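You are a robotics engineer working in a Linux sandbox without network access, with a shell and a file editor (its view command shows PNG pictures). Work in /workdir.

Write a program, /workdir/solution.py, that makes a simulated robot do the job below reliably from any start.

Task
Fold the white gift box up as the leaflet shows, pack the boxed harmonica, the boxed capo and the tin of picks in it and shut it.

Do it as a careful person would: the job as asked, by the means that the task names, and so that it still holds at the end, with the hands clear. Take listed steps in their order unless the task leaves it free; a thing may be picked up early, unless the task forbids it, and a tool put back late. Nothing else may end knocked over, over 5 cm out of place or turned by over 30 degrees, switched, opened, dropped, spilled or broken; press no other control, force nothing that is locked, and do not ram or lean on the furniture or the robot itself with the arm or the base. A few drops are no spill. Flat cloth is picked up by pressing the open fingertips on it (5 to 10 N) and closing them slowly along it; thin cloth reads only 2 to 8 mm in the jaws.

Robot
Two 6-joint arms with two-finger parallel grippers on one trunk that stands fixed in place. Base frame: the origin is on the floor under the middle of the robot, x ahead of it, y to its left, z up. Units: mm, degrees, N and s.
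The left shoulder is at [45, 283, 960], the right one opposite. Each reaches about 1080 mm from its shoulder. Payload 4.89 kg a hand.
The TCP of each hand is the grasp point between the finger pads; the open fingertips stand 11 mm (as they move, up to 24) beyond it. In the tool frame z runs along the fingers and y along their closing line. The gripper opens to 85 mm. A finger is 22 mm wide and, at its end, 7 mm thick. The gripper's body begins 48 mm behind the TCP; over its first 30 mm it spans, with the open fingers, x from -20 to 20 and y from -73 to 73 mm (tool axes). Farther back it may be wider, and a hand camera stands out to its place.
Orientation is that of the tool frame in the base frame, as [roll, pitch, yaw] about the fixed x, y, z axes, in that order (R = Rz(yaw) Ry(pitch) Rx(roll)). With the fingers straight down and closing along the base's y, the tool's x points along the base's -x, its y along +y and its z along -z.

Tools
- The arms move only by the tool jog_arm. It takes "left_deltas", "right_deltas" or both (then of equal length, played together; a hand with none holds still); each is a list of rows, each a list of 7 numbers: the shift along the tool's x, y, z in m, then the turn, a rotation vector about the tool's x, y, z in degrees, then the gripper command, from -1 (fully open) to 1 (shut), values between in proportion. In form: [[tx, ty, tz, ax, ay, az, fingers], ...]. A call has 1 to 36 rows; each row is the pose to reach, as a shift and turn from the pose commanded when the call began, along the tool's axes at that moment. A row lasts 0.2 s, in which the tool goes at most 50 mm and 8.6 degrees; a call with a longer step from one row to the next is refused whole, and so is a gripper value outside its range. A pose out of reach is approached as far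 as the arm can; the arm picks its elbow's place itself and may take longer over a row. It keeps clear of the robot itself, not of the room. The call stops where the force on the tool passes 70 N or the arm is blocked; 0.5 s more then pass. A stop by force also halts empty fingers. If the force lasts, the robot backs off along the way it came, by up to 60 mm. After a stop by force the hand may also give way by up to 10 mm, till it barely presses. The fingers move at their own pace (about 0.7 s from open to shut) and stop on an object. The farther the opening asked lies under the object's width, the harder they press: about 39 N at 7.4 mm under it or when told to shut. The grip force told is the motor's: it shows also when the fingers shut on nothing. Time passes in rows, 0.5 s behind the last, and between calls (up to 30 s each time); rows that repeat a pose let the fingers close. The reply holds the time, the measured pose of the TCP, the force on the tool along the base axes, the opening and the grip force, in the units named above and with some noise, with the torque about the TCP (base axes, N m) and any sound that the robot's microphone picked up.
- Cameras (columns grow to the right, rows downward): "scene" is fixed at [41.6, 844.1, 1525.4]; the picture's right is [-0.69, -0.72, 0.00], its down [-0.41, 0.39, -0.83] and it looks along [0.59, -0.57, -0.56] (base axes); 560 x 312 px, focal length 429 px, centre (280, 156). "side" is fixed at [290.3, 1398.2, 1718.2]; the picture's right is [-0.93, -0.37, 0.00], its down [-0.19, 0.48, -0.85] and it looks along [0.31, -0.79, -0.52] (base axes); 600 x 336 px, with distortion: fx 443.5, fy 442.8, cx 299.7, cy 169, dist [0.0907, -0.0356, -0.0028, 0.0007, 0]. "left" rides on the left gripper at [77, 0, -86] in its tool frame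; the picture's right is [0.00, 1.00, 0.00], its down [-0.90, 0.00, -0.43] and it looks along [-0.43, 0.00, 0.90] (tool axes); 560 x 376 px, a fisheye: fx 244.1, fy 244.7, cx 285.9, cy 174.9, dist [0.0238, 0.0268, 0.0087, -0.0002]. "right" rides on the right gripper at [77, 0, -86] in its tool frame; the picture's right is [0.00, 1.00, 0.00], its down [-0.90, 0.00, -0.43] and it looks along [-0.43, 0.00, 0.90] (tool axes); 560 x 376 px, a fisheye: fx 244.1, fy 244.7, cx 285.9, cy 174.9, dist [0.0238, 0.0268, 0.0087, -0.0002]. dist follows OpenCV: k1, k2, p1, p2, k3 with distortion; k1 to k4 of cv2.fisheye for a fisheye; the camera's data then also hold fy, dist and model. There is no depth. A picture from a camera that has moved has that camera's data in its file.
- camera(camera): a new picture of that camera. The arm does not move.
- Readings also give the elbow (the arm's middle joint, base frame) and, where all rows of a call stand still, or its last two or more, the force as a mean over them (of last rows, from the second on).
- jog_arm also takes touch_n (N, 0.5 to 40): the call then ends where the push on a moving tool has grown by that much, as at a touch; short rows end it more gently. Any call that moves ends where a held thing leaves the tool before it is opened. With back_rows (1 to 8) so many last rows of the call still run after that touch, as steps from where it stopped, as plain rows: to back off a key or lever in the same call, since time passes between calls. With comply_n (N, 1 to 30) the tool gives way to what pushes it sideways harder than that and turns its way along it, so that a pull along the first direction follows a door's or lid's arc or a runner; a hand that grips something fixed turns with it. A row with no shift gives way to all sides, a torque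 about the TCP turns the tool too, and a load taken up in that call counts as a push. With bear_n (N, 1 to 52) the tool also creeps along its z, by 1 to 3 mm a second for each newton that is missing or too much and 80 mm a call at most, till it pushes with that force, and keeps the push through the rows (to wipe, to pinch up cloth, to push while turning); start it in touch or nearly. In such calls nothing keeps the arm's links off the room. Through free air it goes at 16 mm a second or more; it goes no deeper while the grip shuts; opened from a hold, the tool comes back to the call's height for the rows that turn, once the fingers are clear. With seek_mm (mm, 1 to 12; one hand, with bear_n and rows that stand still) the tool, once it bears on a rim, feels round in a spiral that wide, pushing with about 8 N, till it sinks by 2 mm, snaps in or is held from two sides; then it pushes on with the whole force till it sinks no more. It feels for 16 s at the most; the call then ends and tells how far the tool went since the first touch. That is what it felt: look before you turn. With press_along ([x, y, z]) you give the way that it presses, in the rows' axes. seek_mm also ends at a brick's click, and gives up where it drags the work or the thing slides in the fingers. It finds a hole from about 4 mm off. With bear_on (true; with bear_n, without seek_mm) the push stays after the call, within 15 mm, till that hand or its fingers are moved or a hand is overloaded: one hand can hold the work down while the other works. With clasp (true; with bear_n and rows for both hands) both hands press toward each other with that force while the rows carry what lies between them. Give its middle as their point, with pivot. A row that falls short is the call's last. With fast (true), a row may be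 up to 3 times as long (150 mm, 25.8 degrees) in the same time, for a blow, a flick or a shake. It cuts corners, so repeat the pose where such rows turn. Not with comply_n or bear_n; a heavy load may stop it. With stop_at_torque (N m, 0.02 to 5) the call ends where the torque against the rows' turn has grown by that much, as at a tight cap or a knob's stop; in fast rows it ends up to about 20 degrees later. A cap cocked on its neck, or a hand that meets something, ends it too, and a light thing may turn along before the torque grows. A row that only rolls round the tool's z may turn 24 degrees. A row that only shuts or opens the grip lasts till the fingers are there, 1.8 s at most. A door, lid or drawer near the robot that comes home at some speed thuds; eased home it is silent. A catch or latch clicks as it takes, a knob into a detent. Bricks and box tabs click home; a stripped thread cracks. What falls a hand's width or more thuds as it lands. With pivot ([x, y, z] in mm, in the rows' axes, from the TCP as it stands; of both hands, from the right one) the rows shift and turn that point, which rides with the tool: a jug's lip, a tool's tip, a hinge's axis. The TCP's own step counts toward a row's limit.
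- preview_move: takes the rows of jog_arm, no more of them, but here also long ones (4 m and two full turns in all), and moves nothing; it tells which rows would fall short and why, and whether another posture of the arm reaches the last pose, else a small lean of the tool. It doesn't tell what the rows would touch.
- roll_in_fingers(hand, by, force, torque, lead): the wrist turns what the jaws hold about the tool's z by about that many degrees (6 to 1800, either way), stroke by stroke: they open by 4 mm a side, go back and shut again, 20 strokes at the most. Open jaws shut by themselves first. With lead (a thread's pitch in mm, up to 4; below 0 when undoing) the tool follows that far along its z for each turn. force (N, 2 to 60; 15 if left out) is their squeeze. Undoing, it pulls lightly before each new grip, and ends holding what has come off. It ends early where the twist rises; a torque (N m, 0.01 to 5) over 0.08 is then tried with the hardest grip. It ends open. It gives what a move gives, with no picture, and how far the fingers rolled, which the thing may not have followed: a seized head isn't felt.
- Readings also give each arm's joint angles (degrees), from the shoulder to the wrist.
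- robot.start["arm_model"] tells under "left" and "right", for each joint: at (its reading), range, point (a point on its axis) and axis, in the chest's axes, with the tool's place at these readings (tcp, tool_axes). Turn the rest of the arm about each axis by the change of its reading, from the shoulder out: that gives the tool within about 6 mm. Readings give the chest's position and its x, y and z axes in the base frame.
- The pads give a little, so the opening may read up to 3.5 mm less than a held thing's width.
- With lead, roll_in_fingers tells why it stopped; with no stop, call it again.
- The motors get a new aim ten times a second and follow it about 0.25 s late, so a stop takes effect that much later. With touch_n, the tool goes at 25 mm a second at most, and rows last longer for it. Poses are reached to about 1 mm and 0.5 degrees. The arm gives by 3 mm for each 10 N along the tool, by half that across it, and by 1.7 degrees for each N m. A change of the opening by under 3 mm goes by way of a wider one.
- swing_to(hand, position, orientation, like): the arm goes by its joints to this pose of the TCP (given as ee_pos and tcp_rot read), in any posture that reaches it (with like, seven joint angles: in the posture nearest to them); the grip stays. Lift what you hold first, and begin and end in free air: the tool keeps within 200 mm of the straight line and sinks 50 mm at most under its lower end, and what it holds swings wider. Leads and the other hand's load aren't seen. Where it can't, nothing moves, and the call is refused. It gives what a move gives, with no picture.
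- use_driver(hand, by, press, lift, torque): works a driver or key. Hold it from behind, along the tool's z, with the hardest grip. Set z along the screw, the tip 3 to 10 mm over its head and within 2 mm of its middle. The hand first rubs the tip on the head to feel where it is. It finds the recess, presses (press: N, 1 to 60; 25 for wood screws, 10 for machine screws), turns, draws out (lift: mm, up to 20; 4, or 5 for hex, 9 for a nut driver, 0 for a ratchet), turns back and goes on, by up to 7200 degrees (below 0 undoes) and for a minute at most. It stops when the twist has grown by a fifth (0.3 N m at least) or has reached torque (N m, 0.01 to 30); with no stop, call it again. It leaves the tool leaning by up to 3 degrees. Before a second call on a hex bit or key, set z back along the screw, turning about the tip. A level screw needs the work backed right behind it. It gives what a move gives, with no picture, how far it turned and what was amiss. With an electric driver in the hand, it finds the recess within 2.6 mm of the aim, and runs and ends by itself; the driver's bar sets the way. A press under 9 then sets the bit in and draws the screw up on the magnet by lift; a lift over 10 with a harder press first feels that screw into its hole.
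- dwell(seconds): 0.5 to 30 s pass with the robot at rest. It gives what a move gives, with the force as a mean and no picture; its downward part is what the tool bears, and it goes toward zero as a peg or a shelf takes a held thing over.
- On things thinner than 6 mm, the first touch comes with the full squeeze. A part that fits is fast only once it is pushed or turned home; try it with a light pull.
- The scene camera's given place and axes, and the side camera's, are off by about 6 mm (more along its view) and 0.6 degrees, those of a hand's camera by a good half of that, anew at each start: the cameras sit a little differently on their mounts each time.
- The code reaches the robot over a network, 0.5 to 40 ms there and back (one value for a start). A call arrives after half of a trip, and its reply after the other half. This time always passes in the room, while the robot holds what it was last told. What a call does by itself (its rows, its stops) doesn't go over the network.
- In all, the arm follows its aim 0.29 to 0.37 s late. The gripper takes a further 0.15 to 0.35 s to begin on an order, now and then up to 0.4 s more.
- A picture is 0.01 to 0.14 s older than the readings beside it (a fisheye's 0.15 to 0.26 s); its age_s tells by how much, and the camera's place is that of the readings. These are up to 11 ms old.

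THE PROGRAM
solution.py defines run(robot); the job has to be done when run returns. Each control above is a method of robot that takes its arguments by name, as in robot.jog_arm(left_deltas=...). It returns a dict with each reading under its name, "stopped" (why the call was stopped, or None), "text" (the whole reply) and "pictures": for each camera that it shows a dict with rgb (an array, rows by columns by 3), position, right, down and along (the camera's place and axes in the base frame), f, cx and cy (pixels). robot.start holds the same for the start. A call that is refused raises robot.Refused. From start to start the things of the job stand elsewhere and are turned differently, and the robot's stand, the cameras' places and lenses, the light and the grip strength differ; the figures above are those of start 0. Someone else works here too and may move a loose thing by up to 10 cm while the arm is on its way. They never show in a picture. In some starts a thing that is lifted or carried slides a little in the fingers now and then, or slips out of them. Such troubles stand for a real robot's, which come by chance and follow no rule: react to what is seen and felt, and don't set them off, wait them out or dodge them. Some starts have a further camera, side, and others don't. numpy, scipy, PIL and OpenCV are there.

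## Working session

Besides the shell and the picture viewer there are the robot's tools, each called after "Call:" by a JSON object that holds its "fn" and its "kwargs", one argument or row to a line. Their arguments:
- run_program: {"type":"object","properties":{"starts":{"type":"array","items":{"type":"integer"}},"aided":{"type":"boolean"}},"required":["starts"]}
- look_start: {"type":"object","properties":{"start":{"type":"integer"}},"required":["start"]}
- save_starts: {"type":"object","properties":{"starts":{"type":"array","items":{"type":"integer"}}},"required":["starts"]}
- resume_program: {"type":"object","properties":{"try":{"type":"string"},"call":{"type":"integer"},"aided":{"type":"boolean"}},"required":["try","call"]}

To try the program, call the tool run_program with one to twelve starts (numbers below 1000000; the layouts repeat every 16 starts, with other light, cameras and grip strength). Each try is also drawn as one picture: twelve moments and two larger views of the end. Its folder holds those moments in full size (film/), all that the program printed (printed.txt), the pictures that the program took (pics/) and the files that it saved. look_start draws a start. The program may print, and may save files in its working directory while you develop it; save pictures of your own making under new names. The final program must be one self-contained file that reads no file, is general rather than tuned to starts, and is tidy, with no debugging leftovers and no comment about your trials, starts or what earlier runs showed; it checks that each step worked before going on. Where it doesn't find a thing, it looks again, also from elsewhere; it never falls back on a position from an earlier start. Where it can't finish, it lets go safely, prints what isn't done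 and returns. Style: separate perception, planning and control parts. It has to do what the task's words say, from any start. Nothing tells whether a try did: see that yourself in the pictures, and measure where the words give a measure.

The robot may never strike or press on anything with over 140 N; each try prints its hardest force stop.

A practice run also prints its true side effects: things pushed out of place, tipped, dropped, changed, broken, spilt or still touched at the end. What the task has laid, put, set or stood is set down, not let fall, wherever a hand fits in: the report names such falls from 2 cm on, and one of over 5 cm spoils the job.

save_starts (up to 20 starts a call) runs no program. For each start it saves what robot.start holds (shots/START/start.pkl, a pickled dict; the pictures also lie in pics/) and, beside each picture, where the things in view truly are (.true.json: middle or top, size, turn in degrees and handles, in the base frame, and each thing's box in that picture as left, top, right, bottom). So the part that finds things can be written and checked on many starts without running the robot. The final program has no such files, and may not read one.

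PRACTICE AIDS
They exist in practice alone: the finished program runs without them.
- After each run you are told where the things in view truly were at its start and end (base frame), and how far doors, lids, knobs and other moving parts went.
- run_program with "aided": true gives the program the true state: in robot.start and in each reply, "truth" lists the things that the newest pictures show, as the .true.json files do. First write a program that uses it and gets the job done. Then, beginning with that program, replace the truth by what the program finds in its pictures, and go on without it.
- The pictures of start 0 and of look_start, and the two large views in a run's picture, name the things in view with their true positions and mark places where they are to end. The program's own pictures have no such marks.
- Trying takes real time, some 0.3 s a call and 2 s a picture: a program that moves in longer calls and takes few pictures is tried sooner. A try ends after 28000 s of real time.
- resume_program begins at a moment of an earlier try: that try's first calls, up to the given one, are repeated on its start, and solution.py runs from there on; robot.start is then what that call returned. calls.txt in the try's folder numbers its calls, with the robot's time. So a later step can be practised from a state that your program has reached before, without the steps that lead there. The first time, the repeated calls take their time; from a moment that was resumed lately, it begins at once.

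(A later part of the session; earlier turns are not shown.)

```bash
cd /workdir; cat dev/lib0_shut.py | tail -90; ls runs/038_start3 runs/043_start0; ls runs/043_start0/pics | wc -l; cat runs/038_start3/printed.txt | head -80
```

```text
    return P+1.4*n,n
def roll(c,log=True):
    h='right'; Rb=RD; W=44
    def at(p,w): return (p+A(0,-w/2,-(24-tl(w))),Rb,w)     # p: end of the leading pad
    def tip(th,rho):
        if th+rho<=90:
            P,n=front_point(th,rho,55); p=P+A(0,-11,-18); p[2]=max(p[2],1.5); return p
        return against(*front_point(th,rho,43),Rb)
    def go(path,n=3):
        c.both({h:path},hold=n,quiet=not log)
        if log: c.sync('right')
    c.both({h:[at(A(0,-216,30),W),at(A(0,-216,12),W),at(A(0,-212,1.5),W)]},quiet=True)
    go([at(tip(*a),W) for a in [(3,18),(8,28),(12,40),(15,50),(18,60),(22,68),(30,72),(40,75),(50,78),(60,81),(70,84),(78,87),(85,90)]])
    go([at(A(0,-45,z),W) for z in (52,44,36)])
    go([at(A(0,-45,z),W) for z in (28,18,8)])
    def shut(ws):
        path=[]
        for a,b in zip(ws,ws[1:]):
            p=at(A(0,-88.5+(a+b)/4+b/2,8),b)[0]; path+=[(p,Rb,a),(p,Rb,b)]
        go(path)
    shut((44,37,30)); shut((30,24,18)); shut((18,12))
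    go([(A(0,-83,8),Rb,12),(A(0,-83,8),Rb,3)],4)
    go([(A(0,-83,4),Rb,3)],4)
    go([(A(0,-83,4),Rb,24)])
    go([(A(0,-83,110),Rb,24)])
RHR=Rx(30)@Rz(90)@RD
def fold(c,h,H,u,L,R,top,wait=0,via=[],r=35,F=14):
    edge_lift(c,h,H,u,L,R,via=via,F=F); c.sync(h)
    T=lambda t:(wall_tip(H,u,L,t,r=r),R)
    c.go(h,[(T(0)[0]+A(*u)*4,R)]+[T(t) for t in list(range(10,top,10))+[top]],hold=4); c.sync(h)
    if wait: c.last=c.r.dwell(seconds=wait)
    c.both({h:[T(t) for t in range(top-10,59,-10)]+[(T(60)[0]+UP*70,R)]},quiet=True); c.sync(h)

def unhold(c,h,up=35):
    p,R=pose(c.last,h); c.cmd[h]=(p,R)
    c.both({h:[(c.tip(h)+UP*(up+18),c.B.T@R)]},quiet=True); c.cmd[h]=pose(c.last,h)
def bk(a,r=1): co,si=cs(a); return A(0,co,si)*r
def lid_point(bw,ld,l,out=1.4):
    """point l along the lid, out behind its mid-plane"""
    return A(0,86.5,1.4)+bk(bw,53.2)+bk(bw+ld,l)+bk(bw+ld-90,out)
def raise_lid(c):
    h='left'
    def grip(psi,fl): return (lid_point(psi,0,163.1,0)+bk(psi+fl,18),Rx(psi+fl-90)@RD)
    p,R=grip(0,73)
    c.go(h,[(p+bk(73,70),R),(p+bk(73,40),R),(p,R)],w=36)
    c.go(h,[(p,R)],w=0,hold=2)
    c.go(h,[grip(a,73-a*.45) for a in range(5,56,5)],hold=3); c.sync(h)
    c.go(h,[grip(a,73-a*.45) for a in range(50,19,-10)],hold=3); c.sync(h)
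    p,R=grip(20,64)
    c.go(h,[(p,R)],w=36); c.go(h,[(p+bk(84,50),R)]); c.sync(h)
    R=Rx(-45)@Rz(90)@RD
    T=lambda bw,ld,l:(against(lid_point(bw,ld,l),bk(bw+ld-90),R),R)
    c.go(h,[(A(0,350,130),R),(A(0,335,50),R),(A(0,300,25),R),(A(0,275,25),R)],w=0); c.sync(h)
    c.go(h,[T(a,0,135) for a in range(20,91,10)],hold=3); c.sync(h)
    c.go(h,[T(90,a,120) for a in (10,20,30,40,48)],hold=3); c.sync(h,'scene','side')
    c.last=c.r.dwell(seconds=30)
    c.go(h,[T(90,a,120) for a in (35,20)]+[T(a,20,120) for a in (75,60,45,35)]); c.sync(h,'scene','side')
def straddle(al,W=80,zb=32,dy=0):
    """left open hand: lower tip behind the back wall, upper tip on the lid opened by al"""
    lo=A(0,87.9+dy,zb); P=lid_point(90,90-al,0); d=bk(180-al)
    b=(P-lo)@d; l=-b+np.sqrt(b*b-((P-lo)@(P-lo)-W*W))
    up=P+d*l; v=(lo-up)/W; t=np.degrees(np.arctan2(-v[2],v[1])); R=Rx(-t)@RD
    return ((lo+up)/2+R[:,2]*(24-tl(W)),R,W)
def flap_point(al,fl,d):
    return lid_point(90,90-al,163.1,0)+bk(180-al+fl,d)+bk(90-al+fl,1.4),bk(90-al+fl)
def shut(c):
    h='left'; W=80
    RT=Rx(35)@Rz(90)@RD
    hold(c,'right',(0,-88,60),RT,n=15,via=[(A(0,-25,100),RHR),(A(0,-88,110),RT)])
    p,R,_=straddle(45); print(p,np.degrees(np.arccos(-R[2,2])))
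    c.go(h,[(p+A(0,170,30),R,0),(p+A(0,150,15),R,W)]); c.sync(h)
    c.go(h,[(p+A(0,y,z),R,W) for y,z in ((110,10),(60,12),(30,10),(10,4),(0,0))],hold=3); c.sync(h,'side')
    c.go(h,[straddle(a) for a in (40,35)],hold=3); c.sync(h,'side')
    unhold(c,'right',10); c.sync(h,'side')
    RF=Rx(50)@Rz(-90)@RD
    c.go('right',[(A(0,-135,90),RT),(A(0,-135,100),RF)])
    c.go(h,[straddle(a) for a in (30,25)],hold=3); c.sync(h,'side')
    F=lambda al,fl:(against(*flap_point(al,fl,24),RF),RF)
    c.go('right',[F(25,a) for a in (45,60,75,90,105)],hold=3); c.sync('right','side')
    for al in (20,16,12):
        c.both({h:[straddle(al)],'right':[F(al,106)]},hold=3); c.sync('right','side')
    p=F(12,106)[0]
    c.go('right',[(p+A(0,-15,0),RF),(p+A(0,-15,45),RF)],hold=3); c.sync('right','side')
    RP=Rx(25)@Rz(-90)@RD
    c.go('right',[(A(0,-60,120),RP),(A(0,-60,80),RP)],hold=3); c.sync('right','side')
    c.go('right',[(A(0,-60,56),RP)],touch_n=10); c.sync('right','side')
    c.go('right',[(A(0,-60,120),RP)]); c.sync('right','side')
    p,R,_=straddle(12)
    c.go(h,[(p+A(0,10,20),R),(p+A(0,50,100),R)]); c.sync(h,'right','side','scene')
    c.last=c.r.dwell(seconds=10); c.sync(h,'right','side','scene')
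runs/038_start3:
calls.txt
film
film.png
pics
printed.txt
solution.py

runs/043_start0:
calls.txt
film
film.png
fits.pkl
log.txt
pics
printed.txt
solution.py
state1.pkl
state2.pkl
state3.pkl
state4.pkl
state5.pkl
state6.pkl
state7.pkl
state8.pkl
state9.pkl
truths.pkl
130
502.6 right want [  1.3 -89.5  54.6] tip [  2.5 -92.   50.9] F [-2.3 -1.9 14.3] w 0.0 []
[ 0.         56.84992233 59.48975545] 56.82266745403544
505.8 left want [  0.  206.8  74.5] tip [  1.4 207.   73.6] F [0.  0.5 0.9] w 81.1 []
    bw=44 fw=90 iw=101 lbe=85 llw=87 ls=89 ld=23 lf=58 rlw=101 rs=89 wt=78 (760.0, -101.0, 741.0, 1.0, 0)
508.3 left want [ 0.  56.8 59.5] tip [ 1.4 58.4 58.4] F [0.3 1.1 0.5] w 81.2 []
    bw=90 fw=90 iw=101 lbe=90 llw=87 ls=89 ld=43 lf=58 rlw=101 rs=89 wt=78 (760.0, -101.0, 741.0, 1.0, 0)
510.0 left want [ 0.  53.3 54.9] tip [ 0.9 55.  55. ] F [0.6 1.7 0.5] w 81.2 []
    bw=90 fw=90 iw=101 lbe=90 llw=87 ls=89 ld=52 lf=58 rlw=101 rs=89 wt=78 (760.0, -101.0, 741.0, 1.0, 0)
    bw=90 fw=90 iw=101 lbe=90 llw=87 ls=89 ld=52 lf=58 rlw=101 rs=89 wt=78 (760.0, -102.0, 741.0, 1.0, 0)
516.8 right want [   0. -135.  100.] tip [  -0.4 -135.   100.8] F [-0.8  0.   0.1] w 0.0 []
518.4 left want [ 0.  50.4 49.6] tip [ 2.  51.5 48.7] F [0.1 0.5 1.2] w 81.0 []
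    bw=90 fw=90 iw=101 lbe=90 llw=87 ls=89 ld=61 lf=58 rlw=101 rs=89 wt=78 (761.0, -109.0, 741.0, 1.0, 0)
520.9 right want [ -0.  -73.9  91.7] tip [  0.7 -73.9  92.8] F [ 0.3 -0.9  0.2] w 0.0 []
    bw=90 fw=90 lbe=90 llw=87 ls=89 ld=66 lf=82 rlw=101 rs=89 wt=78 None
522.4 left want [ 0.  49.1 46.7] tip [ 1.9 50.5 46.3] F [0.3 1.9 0.8] w 80.8 []
522.4 right want [ -0.  -76.9  78.1] tip [ -0.1 -76.7  79.3] F [-0.3 -1.5  0.1] w 0.0 []
    bw=90 fw=90 iw=101 lbe=90 llw=87 ls=89 ld=69 lf=100 rlw=101 rs=89 wt=78 (761.0, -106.0, 741.0, 1.0, 0)
523.9 left want [ 0.  48.3 44.3] tip [ 2.3 49.7 43.2] F [-0.7  1.3  1.6] w 80.8 []
523.9 right want [ -0.  -78.8  67.1] tip [ -0.8 -78.7  67.6] F [ 0.6 -1.7 -0.1] w 0.0 []
    bw=89 fw=90 iw=101 lbe=90 llw=87 ls=89 ld=74 lf=100 rlw=101 rs=89 wt=78 (761.0, -105.0, 741.0, 0.0, 0)
525.4 left want [ 0.  47.6 41.7] tip [ 2.2 49.  41.7] F [0.6 1.6 2.5] w 81.3 []
525.4 right want [ -0.  -79.8  56. ] tip [  0.2 -80.3  62.3] F [ 1.2 -3.  10.8] w 0.0 []
    bw=89 fw=90 iw=101 lbe=90 llw=87 ls=89 ld=77 lf=100 rlw=101 rs=89 wt=78 (761.0, -105.0, 741.0, 0.0, 0)
527.3 right want [ -0.  -94.8 101. ] tip [ -1.  -94.  101.2] F [-0.1  0.4  0.1] w 0.0 []
    bw=87 fw=90 iw=101 lbe=89 llw=88 ls=89 ld=81 lf=93 rlw=101 rs=89 wt=78 None
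529.8 right want [  0. -60.  80.] tip [  0.3 -58.9  79.6] F [-0.1 -0.2 -0.1] w 0.0 []
    bw=87 fw=90 iw=101 lbe=89 llw=88 ls=89 ld=86 lf=92 rlw=101 rs=89 wt=78 None
531.6 right want [  0. -60.  56.] tip [  0.8 -60.   56.9] F [0.6 0.3 0.4] w 0.0 []
    bw=88 fw=90 iw=101 lbe=90 llw=88 ls=90 ld=93 lf=86 rlw=101 rs=90 wt=78 None
532.9 right want [  0. -60. 120.] tip [ -1.3 -59.6 121.8] F [-0.2 -0.4 -0.4] w 0.0 []
    bw=88 fw=90 iw=101 lbe=90 llw=88 ls=90 ld=93 lf=86 rlw=101 rs=90 wt=78 None
534.6 left want [  0.   97.6 141.7] tip [  2.9  97.4 142.5] F [-0.1  0.  -1.1] w 81.0 []
    bw=88 fw=90 iw=101 lfe=90 llw=88 ls=90 ld=93 lf=86 rlw=101 rs=90 wt=78 None
    bw=88 fw=90 iw=101 lfe=90 llw=88 ls=90 ld=93 lf=86 rlw=101 rs=90 wt=78 None
```

```bash
cd /workdir; cat dev/mm.py; ls runs/043_start0/pics | grep png | tail -25 | tr '\n' ' '; ls runs/043_start0/film; sed -n 298,306p runs/043_start0/calls.txt | cut -c1-150; awk '/== 8/,/== 9/' runs/043_start0/log.txt | cut -c1-200
```

```text
import sys,glob,cv2,numpy as np,os
# mm.py RUNDIRPREFIX cols scale n1 n2 ...
d=glob.glob('/workdir/runs/'+sys.argv[1])[0]; cols=int(sys.argv[2]); sc=float(sys.argv[3]); ims=[]
for n in sys.argv[4:]:
    for f in sorted(glob.glob(f'{d}/{n}.png' if '/' in n else f'{d}/pics/{n}*.png')):
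        im=cv2.resize(cv2.imread(f),None,fx=sc,fy=sc,interpolation=cv2.INTER_CUBIC if sc>1 else cv2.INTER_AREA); cv2.putText(im,os.path.basename(f)[:-4],(3,14),0,0.5,(0,255,0),1); ims.append(im)
h=max(i.shape[0] for i in ims); w=max(i.shape[1] for i in ims)
ims=[cv2.copyMakeBorder(i,0,h-i.shape[0],0,w-i.shape[1],0) for i in ims]
while len(ims)%cols: ims.append(ims[0]*0)
cv2.imwrite('/workdir/v/a.png',np.vstack([np.hstack(ims[i:i+cols]) for i in range(0,len(ims),cols)]))
273_left.png 274_right.png 278_left.png 280_left.png 289_left.png 290_right.png 291_right.png 295_left.png 297_left.png 306_left.png 307_right.png 308_right.png 310_right.png 312_right.png 321_left.png 322_right.png 323_right.png 347_left.png 348_right.png 373_left.png 374_right.png 400_left.png 401_right.png 426_left.png 427_right.png 00_0s.png
01_23s.png
02_63s.png
03_87s.png
04_178s.png
05_241s.png
06_387s.png
07_482s.png
08_663s.png
09_836s.png
10_1095s.png
11_1183s.png
298 866.5 s jog_arm
299 868.5 s jog_arm
300 869.6 s jog_arm
301 872.1 s jog_arm
302 878.0 s jog_arm
303 878.0 s camera
304 878.1 s camera
305 883.5 s jog_arm
306 885.8 s jog_arm
== 8 packing
  #231 694.5 r [  1.1 -24.4  37.3] F[ 1.1 -0.1  0.3] w0
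  #232 696.8 r [ -0.4 -29.5 160. ] F[ 0.1 -0.5 -0.1] w85
LOOK #234 (775.8 -75.7 -0.8) err(-1.2 0.3 0.2) 447/0.62 bw=29/34 f=70/70 fbe=84/84 ffe=90/90 fs=86/? fw=87/90 iw=98/101 nbe=86/? nfe=90/90 ns=92/? nw=95/92 wt=80/78
FIX back wall
  #235 699.5 r [  -1.9 -187.5  159. ] F[ 0.1 -0.5 -0.2] w85
  #236 703.8 l [119.  424.7 112.8] F[0.6 0.3 0.5] w85
ITEM #237 tin of picks (919.6 384.3 -31) (44, 44, 17) fit 0.6 true [([919.0, 384.0, 748.0], 149.0, 0)]
  #238 705.8 l [136.7 459.9  40.6] F[-0.1 -0.4 -0.7] w62
ITEM #239 tin of picks (918.9 384.0 60) (44, 44, 17) fit 1.1 true [([919.0, 384.0, 748.0], 149.0, 0)]
  #240 708.2 l [135.1 460.6   1.2] F[-0.6  0.5  0.1] w62
  #241 710.6 l [135.1 460.5   1.3] F[ 0.2 -0.1 -0.1] w44
  #242 716.3 l [16.2 44.4 77.2] F[-0.6 -0.4 -0.6] w44
  #243 720.2 l [21.1 45.3  4.7] F[ 0.4 -0.2  0.3] w44 stopped in row 2 (left hand): TOUCH
  #244 721.7 l [21.  45.7  5.8] F[-0.1 -0.1 -0. ] w56
  #245 722.8 l [21.  45.6  5.8] F[ 0.3 -0.1 -0.1] w56
  #246 726.5 l [ -0.5 332.  197.6] F[0.  0.9 0. ] w85
  #247 728.7 r [ -1.4 -27.2 159.5] F[-0.1  0.6  0. ] w85
LOOK #249 (775.8 -75.1 -1.0) err(-1.2 0.9 0.0) 474/0.72 bw=34/? f=70/70 fbe=85/84 ffe=90/90 fs=86/89 fw=88/94 iw=98/101 nbe=85/84 nfe=90/90 ns=92/89 nw=95/? wt=81/78
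ITEM #250 tin of picks (797.0 -37.8 87) (17, 44, 44) fit 2.7 true [([797.0, -29.0, 751.0], 179.0, 0)]
  #251 731.5 r [  -1.4 -189.1  158.8] F[-0.1 -0.4  0.1] w85
  #252 736.4 l [ 18.3 490.2 109.3] F[ 0.7 -0.1  1.1] w85
ITEM #253 harmonica (765.6 387.4 -53) (31, 105, 21) fit 0.4 true [([766.0, 389.0, 750.0], 127.0, 0)]
  #254 738.3 l [-16.5 461.4  44.2] F[0.7 0.7 0. ] w49
ITEM #255 harmonica (765.5 388.4 -53) (31, 105, 21) fit 0.3 true [([766.0, 389.0, 750.0], 127.0, 0)]
  #256 740.9 l [-17.4 462.3   4.5] F[-1.3  0.8  0.5] w49
  #257 742.6 l [-17.4 462.2   4.5] F[ 0.  -0.1  0. ] w31
  #258 749.8 l [-29.4  -0.2  76.4] F[ 0.2  0.1 -1. ] w31
  #259 753.5 l [-26.   -0.8   7.6] F[1.1 0.1 0.6] w31 stopped in row 2 (left hand): TOUCH
  #260 755.0 l [-26.1  -0.8   7.5] F[ 0.1 -0.2  0.1] w43
  #261 756.1 l [-26.1  -0.8   7.4] F[-0.1  0.2  0. ] w43
  #262 760.0 l [  2.8 330.5 195.2] F[0.  0.5 0.2] w85
  #263 762.1 r [ -0.7 -28.2 157.5] F[0.3 0.9 0.2] w85
LOOK #265 (776.3 -73.9 -0.9) err(-0.7 2.1 0.1) 460/0.74 bw=35/? f=70/70 fbe=87/84 ffe=90/90 fs=87/89 fw=90/94 iw=99/101 nbe=83/84 nfe=90/90 ns=92/89 nw=94/92 wt=81/78
ITEM #266 harmonica (749.5 -74.8 -1) (31, 105, 21) fit 0.9 true [([750.0, -75.0, 753.0], -1.0, 0)]
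  #267 766.9 r [  70.  -320.8  109.3] F[ 0.2 -0.1 -0.2] w85
ITEM #268 capo (801.3 -374.2 62) (36, 75, 18) fit 0.4 true [([802.0, -374.0, 749.0], -118.0, 0)]
  #269 768.9 r [  27.7 -298.    43.5] F[-0.5  0.9  0.5] w54
ITEM #270 capo (802.1 -374.7 62) (36, 75, 18) fit 0.8 true [([802.0, -374.0, 749.0], -118.0, 0)]
  #271 771.5 r [  28.3 -299.5    4.2] F[-0.9 -0.1  0. ] w54
  #272 773.2 r [  27.8 -299.8    4.2] F[0.6 0.3 1.2] w36
  #273 777.7 r [ 23.1 -28.3  74.8] F[-0.1 -0.5  0.3] w36
  #274 781.4 r [ 22.2 -27.3   7.9] F[ 0.1 -0.5 -0.6] w36 stopped in row 2 (right hand): TOUCH
  #275 783.0 r [ 21.9 -27.2   8.9] F[ 0.2  0.  -0.1] w49
  #276 784.1 r [ 21.9 -27.2   8.8] F[ 0.3 -0.1 -0.3] w49
  #277 786.2 r [  2.4 -32.1 159. ] F[-0.7  0.3  0.4] w85
LOOK #279 (775.9 -73.7 -0.9) err(-1.1 2.3 0.1) 468/0.74 bw=35/34 f=70/70 fbe=87/84 ffe=90/90 fs=87/89 fw=91/94 iw=98/101 nbe=82/84 nfe=90/90 ns=92/89 nw=94/92 wt=81/78
ITEM #280 capo (797.8 -99.2 -1) (36, 75, 18) fit 0.9 true [([798.0, -99.0, 752.0], -1.0, 0)]
== 9 shutting the lid
```

```bash
cd /workdir; python3 dev/mm.py 043_start0 2 1.5 321 322 347 348 film/09_836s film/08_663s
```

```text
(no output)
```

View /workdir/v/a.png

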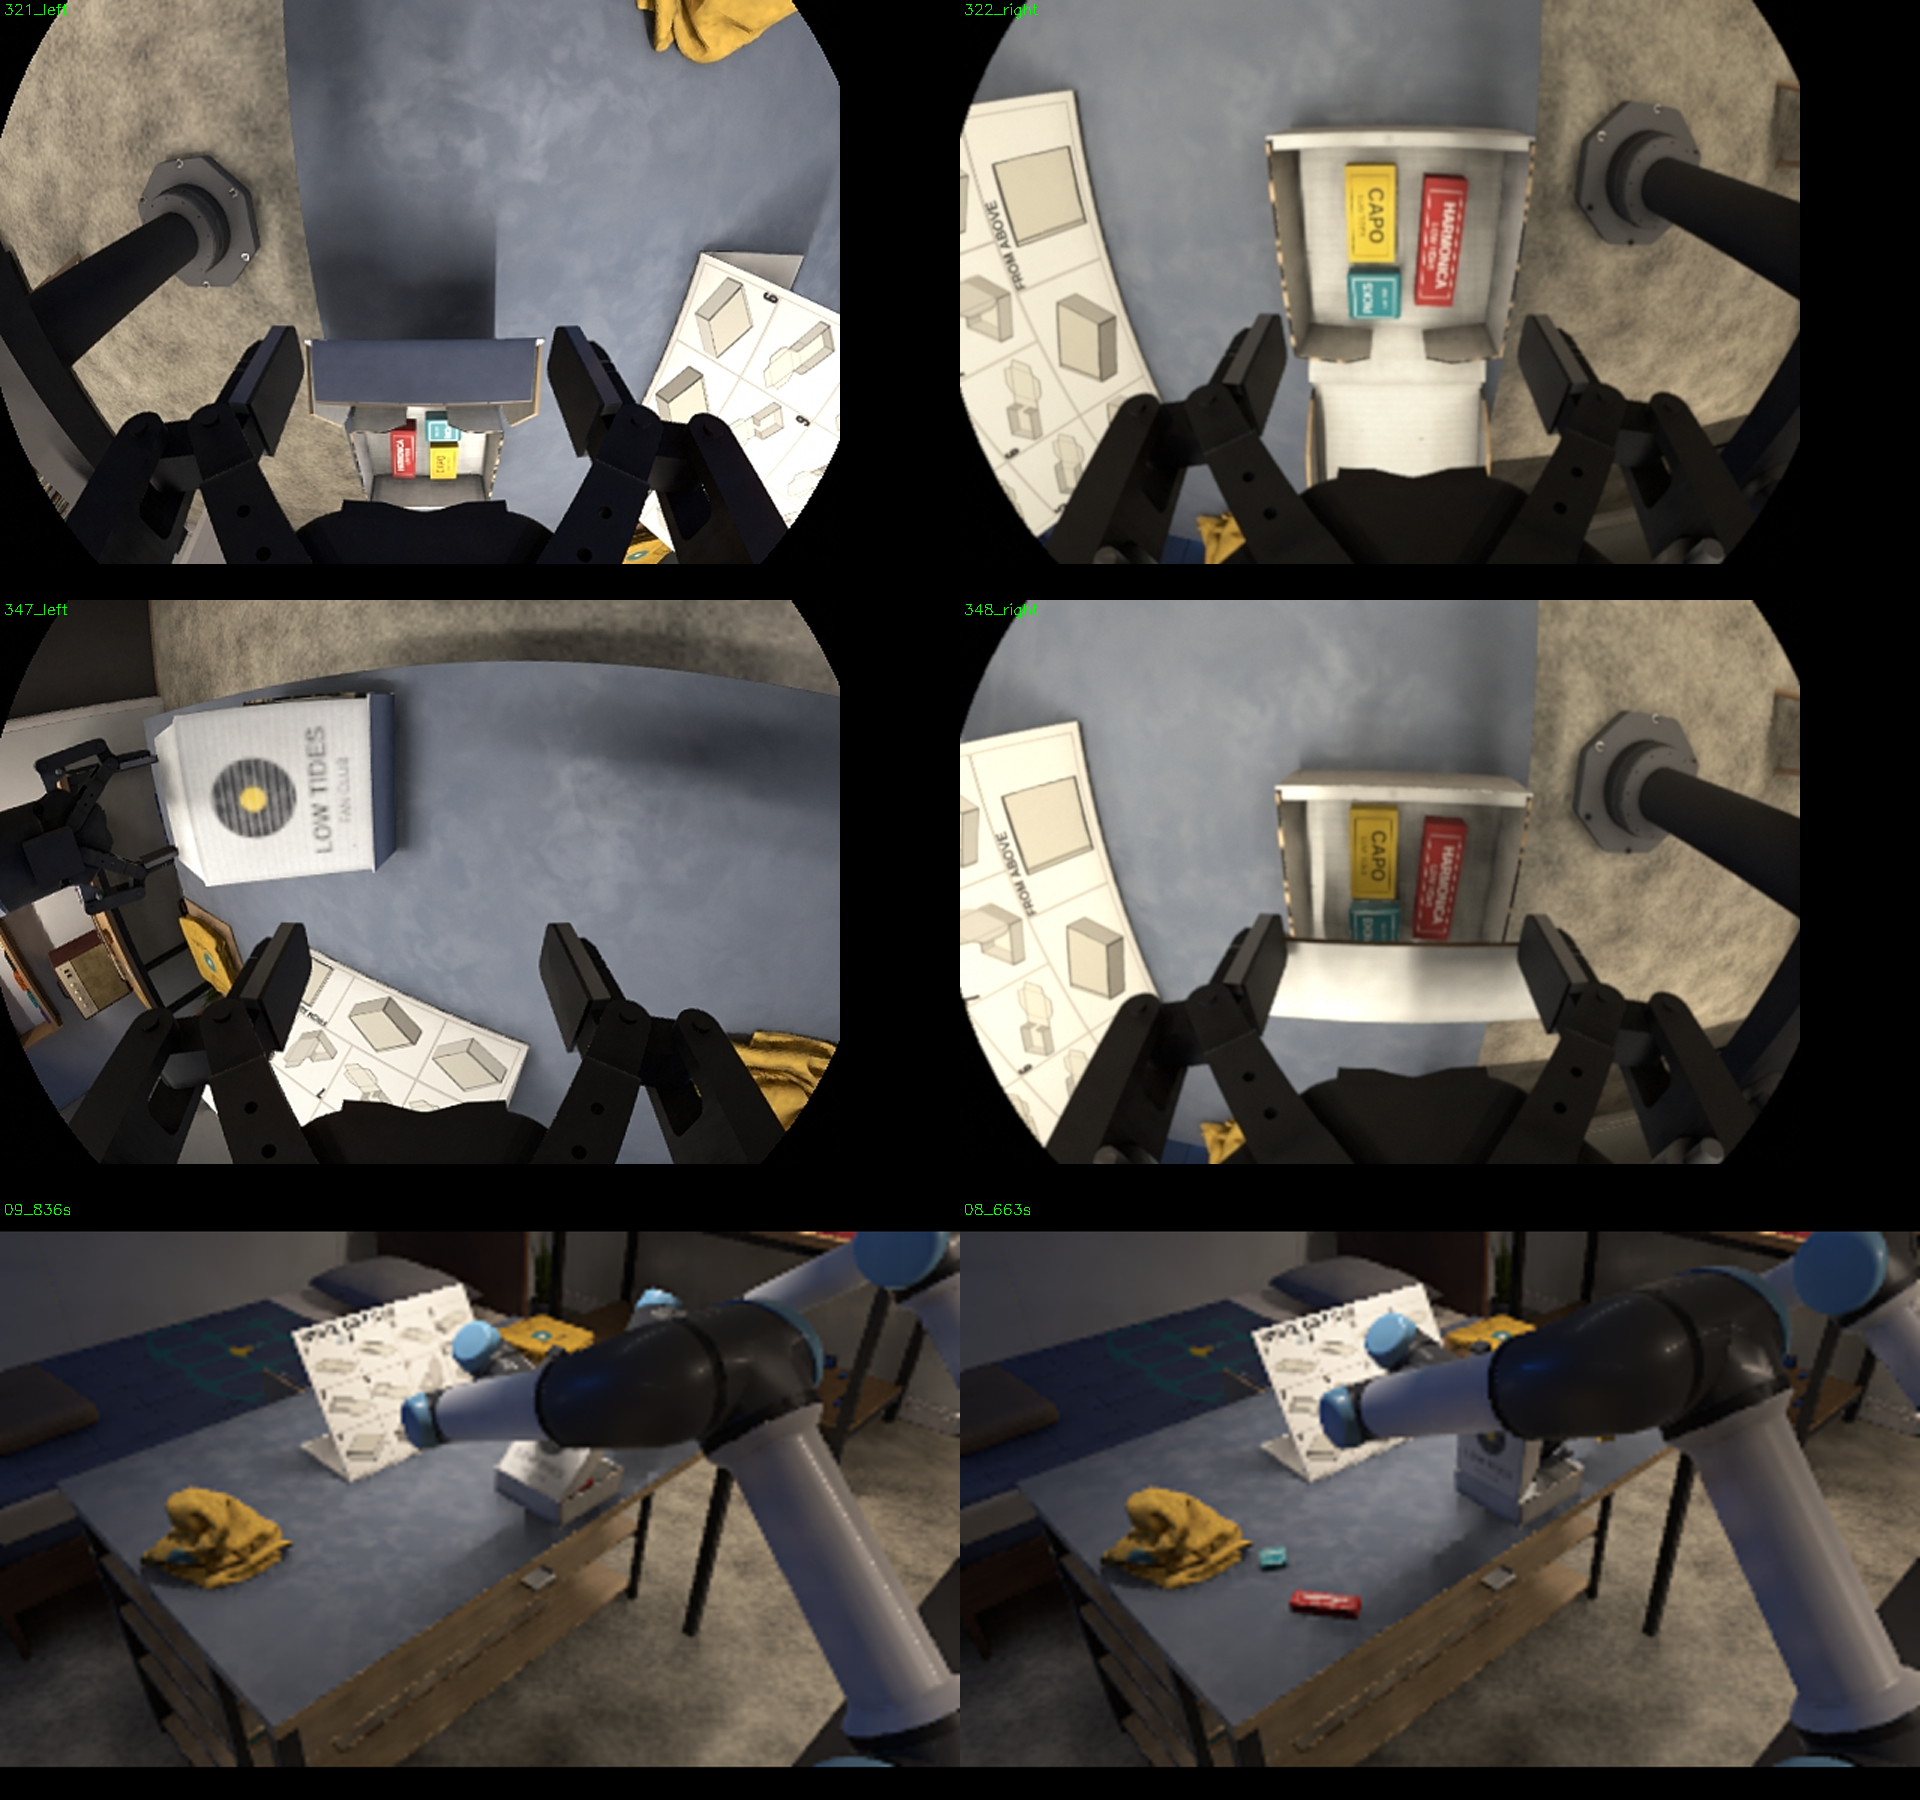

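```bash
cd /workdir; echo START5; awk '/== 4/,/== 5/' runs/043_start5/log.txt | cut -c1-170 | head -48; echo START1; awk '/== 4/,/== 5/' runs/043_start1/log.txt | cut -c1-170; grep -h "LOOK" runs/043_start5/log.txt | head -6 | cut -c1-200
```

```text
START5
== 4 the front wall
  #88 291.0 r [   2.9 -212.6   12.5] F[-0.6 -0.1  0.9] w0
  #89 292.6 r [   1.4 -212.8   -0.3] F[-0.9 -0.1  1. ] w0 stopped in row 5 (right hand): TOUCH
  #90 294.1 r [   0.5 -207.2   -0.1] F[  0.1 -14.4   1. ] w0
  #91 295.6 r [   0.3 -206.8    2.3] F[  1.1 -13.6  -0.2] w0
  #92 297.1 r [   0.2 -206.7    6.3] F[  0.5 -13.2   0.3] w0
  #93 298.6 r [   0.2 -205.9   11.8] F[  0.7 -12.4   1. ] w0
  #94 300.1 r [   0.1 -204.6   17.5] F[  2.9 -12.8   1.8] w0
  #95 301.6 r [  -0.1 -202.5   23.4] F[  2.8 -11.8   1.7] w0
  #96 303.1 r [  -0. -199.   29.] F[  2.5 -11.8   3.2] w0
  #97 304.6 r [  -0.1 -195.5   34.2] F[  0.5 -11.9   5.1] w0
  #98 306.1 r [  -0.1 -189.3   40.7] F[-0.4 -9.8  5.9] w0
  #99 307.2 r [  -1.8 -213.8    8.7] F[-0.6  0.4 -0.7] w0
  #100 310.5 r [  -1.9 -211.3    0.5] F[-0.6  0.1 -0.3] w0
  #101 312.8 r [  -0.4 -124.6   71. ] F[ 0.8 -2.1  1.9] w0
  #102 314.2 r [  -0.6 -146.1   68.5] F[ 0.6 -2.7  1.6] w44
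  #103 316.5 r [ -0.8 -75.3  63. ] F[ 1.2 -0.3  2.9] w44
  #104 318.4 r [  0.  -65.5  36.2] F[ 0.2 -0.2  2.9] w44
  #105 320.3 r [ -1.1 -66.1   7. ] F[-0.2  2.5  1.2] w44
  #106 322.0 r [ -1.4 -65.8   6.1] F[1.  6.2 0.1] w41
  #107 323.7 r [ -1.3 -67.3   4.9] F[ 3.4 13.6 -0.2] w40
  #108 325.7 r [ -1.9 -70.    4.3] F[ 2.8 17.4 -3.8] w38
  #109 327.0 r [ -2.2 -71.3   3.5] F[ 2.9 20.2 -4.9] w37
  #110 328.3 r [ -2.5 -74.8   2.7] F[ 2.3 20.9 -8. ] w33
  #111 330.2 r [ -2.7 -82.8   3.6] F[-0.9  8.7 -4.3] w16
  #112 332.5 r [ -1.7 -83.8   4.3] F[-0.3  0.3 -0.4] w13
  #113 334.8 r [  1.  -82.5  32.3] F[ 0.3 -3.9  2.2] w15
  #114 336.1 r [  1.7 -82.4  25.2] F[-1.2 -2.5  6.5] w15
  #115 337.6 r [  1.8 -83.9  24.8] F[ 0.2 -5.3  5.3] w12
  #116 339.1 r [  1.9 -84.2  23.9] F[-1.3 -8.8 10.1] w11
  #117 340.6 r [  2.6 -84.2  18.7] F[-1.  -8.6 10. ] w11
  #118 342.1 r [  2.5 -84.3  16.2] F[-0.2 -8.7 13.7] w11
  #119 343.6 r [  2.3 -84.2  15.5] F[-0.5 -9.2 20.1] w11
  #120 345.1 r [  2.3 -83.9  14.2] F[-0.7 -8.5 25.7] w11
  #121 346.6 r [  2.1 -83.9  13.7] F[ 2.6 -8.8 31.7] w11
  #122 348.1 r [  1.6 -84.   13.3] F[ 2.7 -9.7 41.2] w11
  #123 349.5 r [  1.4 -83.8  12.9] F[  0.1 -10.5  49.8] w11
  #124 350.4 r [  0.7 -84.   14.7] F[ 2.2 -8.3 -5.2] w10
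  #125 353.0 r [  1.  -84.2  15.2] F[0.1 0.8 1.3] w30
  #126 354.1 r [ -0.2 -84.3  93.7] F[0.1 0.6 1.2] w30
  #127 357.8 r [  0.8 -76.4 161.2] F[-0. -0.  0.] w85
LOOK #128 (719.3 -79.8 -1.2) err(0.3 -0.8 -0.2) 225/0.74 fbe=-17/-13 ffe=82/86 fs=88/88 fw=50/52 iw=47/74 nbe=-17/-17 nfe=84/86 ns=91/88 wt=57/38
FIX inner wall wall top
  #129 361.8 r [   2.6 -108.2   83.8] F[ 0.7 -0.3  0.6] w44
  #130 365.0 r [  0.8 -68.3  31.1] F[ 0.2 -0.9  1.6] w44
  #131 367.5 r [  1.2 -68.8   5.6] F[-1.  -1.5  1.3] w47
  #132 369.2 r [  1.3 -69.4   5.7] F[-0.3  2.7  0. ] w46
  #133 370.5 r [  1.4 -69.5   5.5] F[ 5.2 11.5 -4.6] w46
START1
== 4 the front wall
  #89 296.2 r [   0.5 -211.    13.2] F[ 0.4  0.  -0.1] w0
  #90 298.0 r [   1.  -210.5   -0.1] F[-0.1 -0.8  0. ] w0 stopped in row 5 (right hand): TOUCH
  #91 299.5 r [   0.7 -207.7   -0.2] F[  1.  -12.1   0.9] w0
  #92 301.0 r [   0.6 -207.4    2.4] F[  1.4 -14.    0.2] w0
  #93 302.5 r [   0.5 -207.1    6.5] F[  0.9 -12.    0.3] w0
  #94 304.1 r [   0.5 -206.4   11.3] F[  0.5 -13.2   0.9] w0
  #95 305.6 r [   0.6 -204.9   18. ] F[  0.9 -11.2   1.4] w0
  #96 307.1 r [   0.6 -203.1   23.9] F[  0.3 -12.    2.4] w0
  #97 308.6 r [   0.7 -200.4   28.4] F[  0.  -11.7   2.8] w0
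  #98 310.1 r [   0.3 -196.1   34.1] F[ -0.9 -11.5   4.9] w0
  #99 311.6 r [   0.7 -190.1   40.4] F[ -1.4 -10.8   7.1] w0
  #100 312.7 r [  -0.2 -214.3   10. ] F[-0.1  0.3 -0.3] w0
  #101 316.0 r [  -0.5 -212.5    0.9] F[-0.5 -0.6 -0.5] w0
  #102 318.3 r [  -1.1 -127.7   70.9] F[ 1.8 -2.6  1.1] w0
  #103 319.9 r [  -1.3 -149.    69.9] F[-0.5 -2.2  1.2] w44
  #104 322.2 r [  0.1 -75.4  62.8] F[-0.2 -0.2  2.7] w44
  #105 324.1 r [ -0.5 -66.1  35.3] F[1.1 0.4 4.8] w45
  #106 326.0 r [ -0.1 -66.8  10.7] F[-2.5  0.7 13.6] w48
  #107 328.9 r [ -1.2 -69.4   6.6] F[-0.4 -0.9  1.1] w37 stopped in row 3 (right hand): the held thing left the tool
  #108 330.0 r [ -1.  -68.3   6.3] F[-2.2 -1.3  0.5] w38
  #109 331.7 r [ -0.3 -71.5   6.9] F[-1.5 -0.6 -0.1] w31
  #110 332.9 r [  0.1 -74.3   7.9] F[-3.1 -2.5 -1.1] w25 stopped in row 2 (right hand): the held thing left the tool
  #111 334.7 r [  0.1 -74.4   7.9] F[-1.1 -1.4  0.6] w25
  #112 335.9 r [ -0.3 -76.7   7.4] F[-1.6 -2.1 -0.7] w20 stopped in row 2 (right hand): the held thing left the tool
  #113 337.0 r [ -0.2 -77.    7.5] F[-1.   1.2 -2.4] w19
  #114 338.1 r [  0.7 -79.8   8.5] F[-0.7 -2.2  0.8] w14 stopped in row 2 (right hand): the held thing left the tool
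  #115 339.2 r [  0.7 -80.1   8.5] F[ 2.6 -3.1 -0.1] w13
  #116 341.4 r [  0.7 -81.9   8.5] F[ 2.7 -0.  -0. ] w9
  #117 343.1 r [ -0.1 -80.8   9.5] F[ 1.3  1.9 -0.1] w13
  #118 345.4 r [  0.  -81.6  26.2] F[0.3 3.1 1.5] w13
  #119 346.7 r [  0.2 -81.4  17.6] F[-0.7  2.9  1.2] w13
  #120 348.2 r [  0.3 -81.9  16.4] F[-0.9  1.5  0.9] w10
  #121 349.7 r [  0.4 -81.9  16.1] F[-2.1 -2.9  5.6] w10
  #122 351.2 r [  0.4 -81.9  15.5] F[-2.5 -1.2 11.3] w10
  #123 352.7 r [  0.4 -82.   14.8] F[-2.6 -3.3 17.3] w9
  #124 354.2 r [  0.3 -81.8  12.7] F[-3.  -1.5 21.1] w9 heard: click, click
  #125 355.1 r [  0.  -81.9  13.2] F[2.  0.  1.1] w9
  #126 356.6 r [ -0.4 -81.9  14.1] F[0.1 0.1 0.3] w30
  #127 357.8 r [  3.8 -80.2  88.9] F[ 0.4 -0.2  0.6] w30
  #128 361.5 r [ -4.8 -81.2 161.8] F[ 0.1 -0.5  0.1] w85
LOOK #129 (818.3 -76.9 -1.3) err(0.3 -0.9 -0.3) 250/0.74 fbe=-17/-11 ffe=90/90 fs=89/89 fw=91/90 iw=99/100 nbe=-17/-21 nfe=90/90 ns=91/89 wt=79/79
== 5 the back ears
LOOK #34 (774.1 -118.2 -0.3) err(0.1 -0.2 -0.3) 447/0.91 
LOOK #57 (718.9 -77.2 -0.4) err(-0.1 -0.2 -0.4) 254/0.95 nbe=-17/-17 nfe=-17/-17 ns=92/88
LOOK #75 (718.3 -77.7 -0.9) err(0.3 -0.7 0.1) 268/0.82 fbe=-17/-13 ffe=-16/-13 fs=91/88 nbe=-17/-17 nfe=-16/-17 ns=92/88
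LOOK #81 (718.3 -77.8 -1.0) err(-0.7 -0.8 0.0) 317/0.92 fbe=-17/-13 ffe=82/82 fs=88/85 nbe=-17/-17 nfe=-17/-17 ns=92/88
LOOK #87 (718.5 -77.9 -0.9) err(-0.5 -0.9 0.1) 317/0.86 fbe=-17/-13 ffe=82/82 fs=88/85 nbe=-17/-17 nfe=84/84 ns=89/85
LOOK #128 (719.3 -79.8 -1.2) err(0.3 -0.8 -0.2) 225/0.74 fbe=-17/-13 ffe=82/86 fs=88/88 fw=50/52 iw=47/74 nbe=-17/-17 nfe=84/86 ns=91/88 wt=57/38
```

```bash
cd /workdir; for s in 1 15; do echo START$s; awk '/== 7/,/== 8/' runs/043_start$s/log.txt | cut -c1-200 | head -32; done
```

```text
START1
== 7 the back wall
  #192 510.6 r [  0.9 169.6  27.5] F[ 0.2 -0.9 -0.7] w0
  #193 513.7 r [  1.4 -24.4  21.7] F[0.2 0.1 0.5] w0
  #194 515.6 r [  0.1 -24.5   8.2] F[0.5 0.4 1. ] w0 stopped in row 6 (right hand): TOUCH
  #195 519.7 r [  0.  -24.6   7.7] F[-6.5 -0.5 22.8] w0
  #196 523.3 l [ -2.3 320.2  80.2] F[ 0.  -0.8 -0.4] w36
  #197 525.6 l [  0.1 308.9  18.3] F[ 0.2 -0.5 -0.7] w36
  #198 527.7 l [ -0.4 306.6  18.5] F[ 0.4 -3.6  0.3] w3
  #199 531.4 l [ -0.4 188.5 205.1] F[ 0.9 -2.6 -5.6] w3
  #200 533.5 l [ -2.  288.8  99.3] F[ 1.7 -2.5 -2. ] w3
  #201 535.2 l [ -2.8 290.1  98.7] F[ 0.6 -0.7 -0.4] w36
  #202 536.3 l [  1.3 291.8 144.6] F[-0.5  0.4  0.2] w36
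  #203 539.8 l [  1.6 151.6 155.3] F[-0.2 -0.7  0. ] w85
LOOK #204 (821.4 -74.4 0.3) err(-0.6 -0.4 0.3) 217/0.60 bw=9/17 f=36/? fbe=82/83 ffe=90/90 fs=86/89 fw=99/95 iw=97/100 nbe=85/85 nfe=90/90 ns=90/89 nw=91/? wt=79/79
FIX back wall
  #205 547.3 l [ -2.  332.7  67.5] F[0.4 0.5 0.1] w0
  #206 550.8 l [  2.6  89.  182. ] F[0.4 0.3 0.2] w0
  #207 553.9 l [ -0.8 332.4  70.6] F[0.8 0.3 0.1] w0
  #208 560.1 l [  0.7 149.9 160. ] F[ 0.  -0.1 -0.1] w85
LOOK #209 (822.0 -74.5 0.1) err(-1.0 -0.5 0.1) 209/0.56 bw=9/? f=36/74 fbe=83/? ffe=90/90 fs=87/89 fw=99/95 iw=98/100 l=24/-0 nbe=85/? nfe=90/90 ns=90/89 nw=90/92 wt=79/79
FIX lid flap
  #210 564.9 l [  0.3 323.5  77.3] F[-0.1  1.   0.4] w37
  #211 566.2 l [  0.3 306.3  19.1] F[-0.1 -0.1  1.7] w37
  #212 568.1 l [  0.6 306.   18.7] F[0.3 1.  0.7] w0
  #213 571.8 l [ -3.3 189.5 207.3] F[-0.   0.1  0.1] w0
  #214 574.1 l [ -0.5 292.9  92.1] F[ 0.3 -0.2 -0.5] w0
  #215 575.8 l [ -0.1 293.1  91.6] F[ 0.2 -0.1 -0.1] w36
  #216 576.9 l [  0.2 297.3 142.6] F[ 0.4 -0.  -0.3] w36
  #217 580.5 l [  2.1 148.6 159.8] F[-0.   0.   0.2] w85
LOOK #218 (821.8 -74.7 0.1) err(-1.2 0.3 0.1) 218/0.63 bw=-2/8 f=36/? fbe=82/83 ffe=90/90 fs=87/89 fw=99/95 iw=98/100 nbe=86/85 nfe=90/90 ns=90/89 nw=90/? wt=79/79
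FIX back wall
  #219 585.9 l [  2.1 365.6  45. ] F[ 0.2 -0.4 -0.1] w36
START15
== 7 the back wall
  #176 473.4 r [ -0.1 170.3  28.5] F[ 0.3  0.6 -0.1] w0
  #177 476.4 r [  0.3 -25.   24.4] F[ 0.  -0.2  0.2] w0
  #178 478.2 r [  0.3 -24.4   8. ] F[-0.8 -0.4  1. ] w0 stopped in row 6 (right hand): TOUCH
  #179 482.2 r [  0.1 -24.6   7.6] F[-6.  -0.4 23.5] w0
  #180 485.8 l [  0.5 327.1  78.8] F[-0.2  0.9  0.6] w36
  #181 487.0 l [ -0.5 308.1  18.1] F[ 0.3 -0.3 -0.4] w36
  #182 488.8 l [ -0.9 307.7  17.7] F[-0.1 -1.2  0.4] w3
  #183 492.4 l [ -0.7 190.2 204.3] F[-0.1 -0.6 -1.7] w3
  #184 494.4 l [  0.1 292.1  92.9] F[ 2.1 -4.6 -2.3] w3
  #185 496.4 l [  0.3 291.8  92.9] F[-0.  -0.1  0. ] w36
  #186 497.4 l [  1.9 298.4 144.1] F[-0.6  0.2 -0.3] w36
  #187 500.8 l [ -0.8 149.8 160. ] F[-0.  -0.2  0.2] w85
LOOK #188 (672.6 -98.5 -0.1) err(-0.4 -1.5 0.9) 286/0.70 bw=12/16 f=36/? fbe=85/86 ffe=90/90 fs=86/89 fw=90/90 iw=98/100 nbe=86/85 nfe=90/90 ns=92/89 nw=98/97 wt=79/79
FIX back wall
  #189 508.3 l [  0.3 333.8  63.5] F[-0.5 -0.  -1.3] w0
  #190 511.6 l [ -0.2  90.2 183.7] F[-0.  -0.2  0.2] w0
  #191 514.6 l [ -1.5 334.7  70.3] F[0.1 0.2 0.6] w0
  #192 520.6 l [  1.3 149.7 159.2] F[-0.3  0.1  0. ] w85
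LOOK #193 (672.9 -98.2 0.1) err(-1.1 -0.2 1.1) 246/0.64 bw=14/? f=36/? fbe=84/86 ffe=90/90 fs=86/89 fw=89/94 iw=98/100 l=19/-0 nbe=86/? nfe=90/90 ns=93/89 nw=99/97 wt=80/79
FIX lid
  #194 527.7 l [  5.8 327.1  97.7] F[-4.9 -1.8  2.6] w33 stops so far: 1, the hardest at 73 N stopped in row 27 (right hand): the force on the tool passed its limit at 73 N (the readings are from afte
Traceback (most recent call last):
  File "solution.py", line 1683, in run
    _say('== %d %s'%(i,name)); step(B); done.append('%d:%.0fs'%(i,S.t))
                               ~~~~^^^
  File "solution.py", line 1389, in raise_back_wall
    push_lid(bench, [(wall, 0) for wall in np.linspace(bench.angle("back wall") + 5, 92, 8)])
    ~~~~~~~~^^^^^^^^^^^^^^^^^^^^^^^^^^^^^^^^^^^^^^^^^^^^^^^^^^^^^^^^^^^^^^^^^^^^^^^^^^^^^^^^^
  File "solution.py", line 1363, in push_lid
    bench.travel("left", under + vec(0, 65, 25), axes, 0)
    ~~~~~~~~~~~~^^^^^^^^^^^^^^^^^^^^^^^^^^^^^^^^^^^^^^^^^
```

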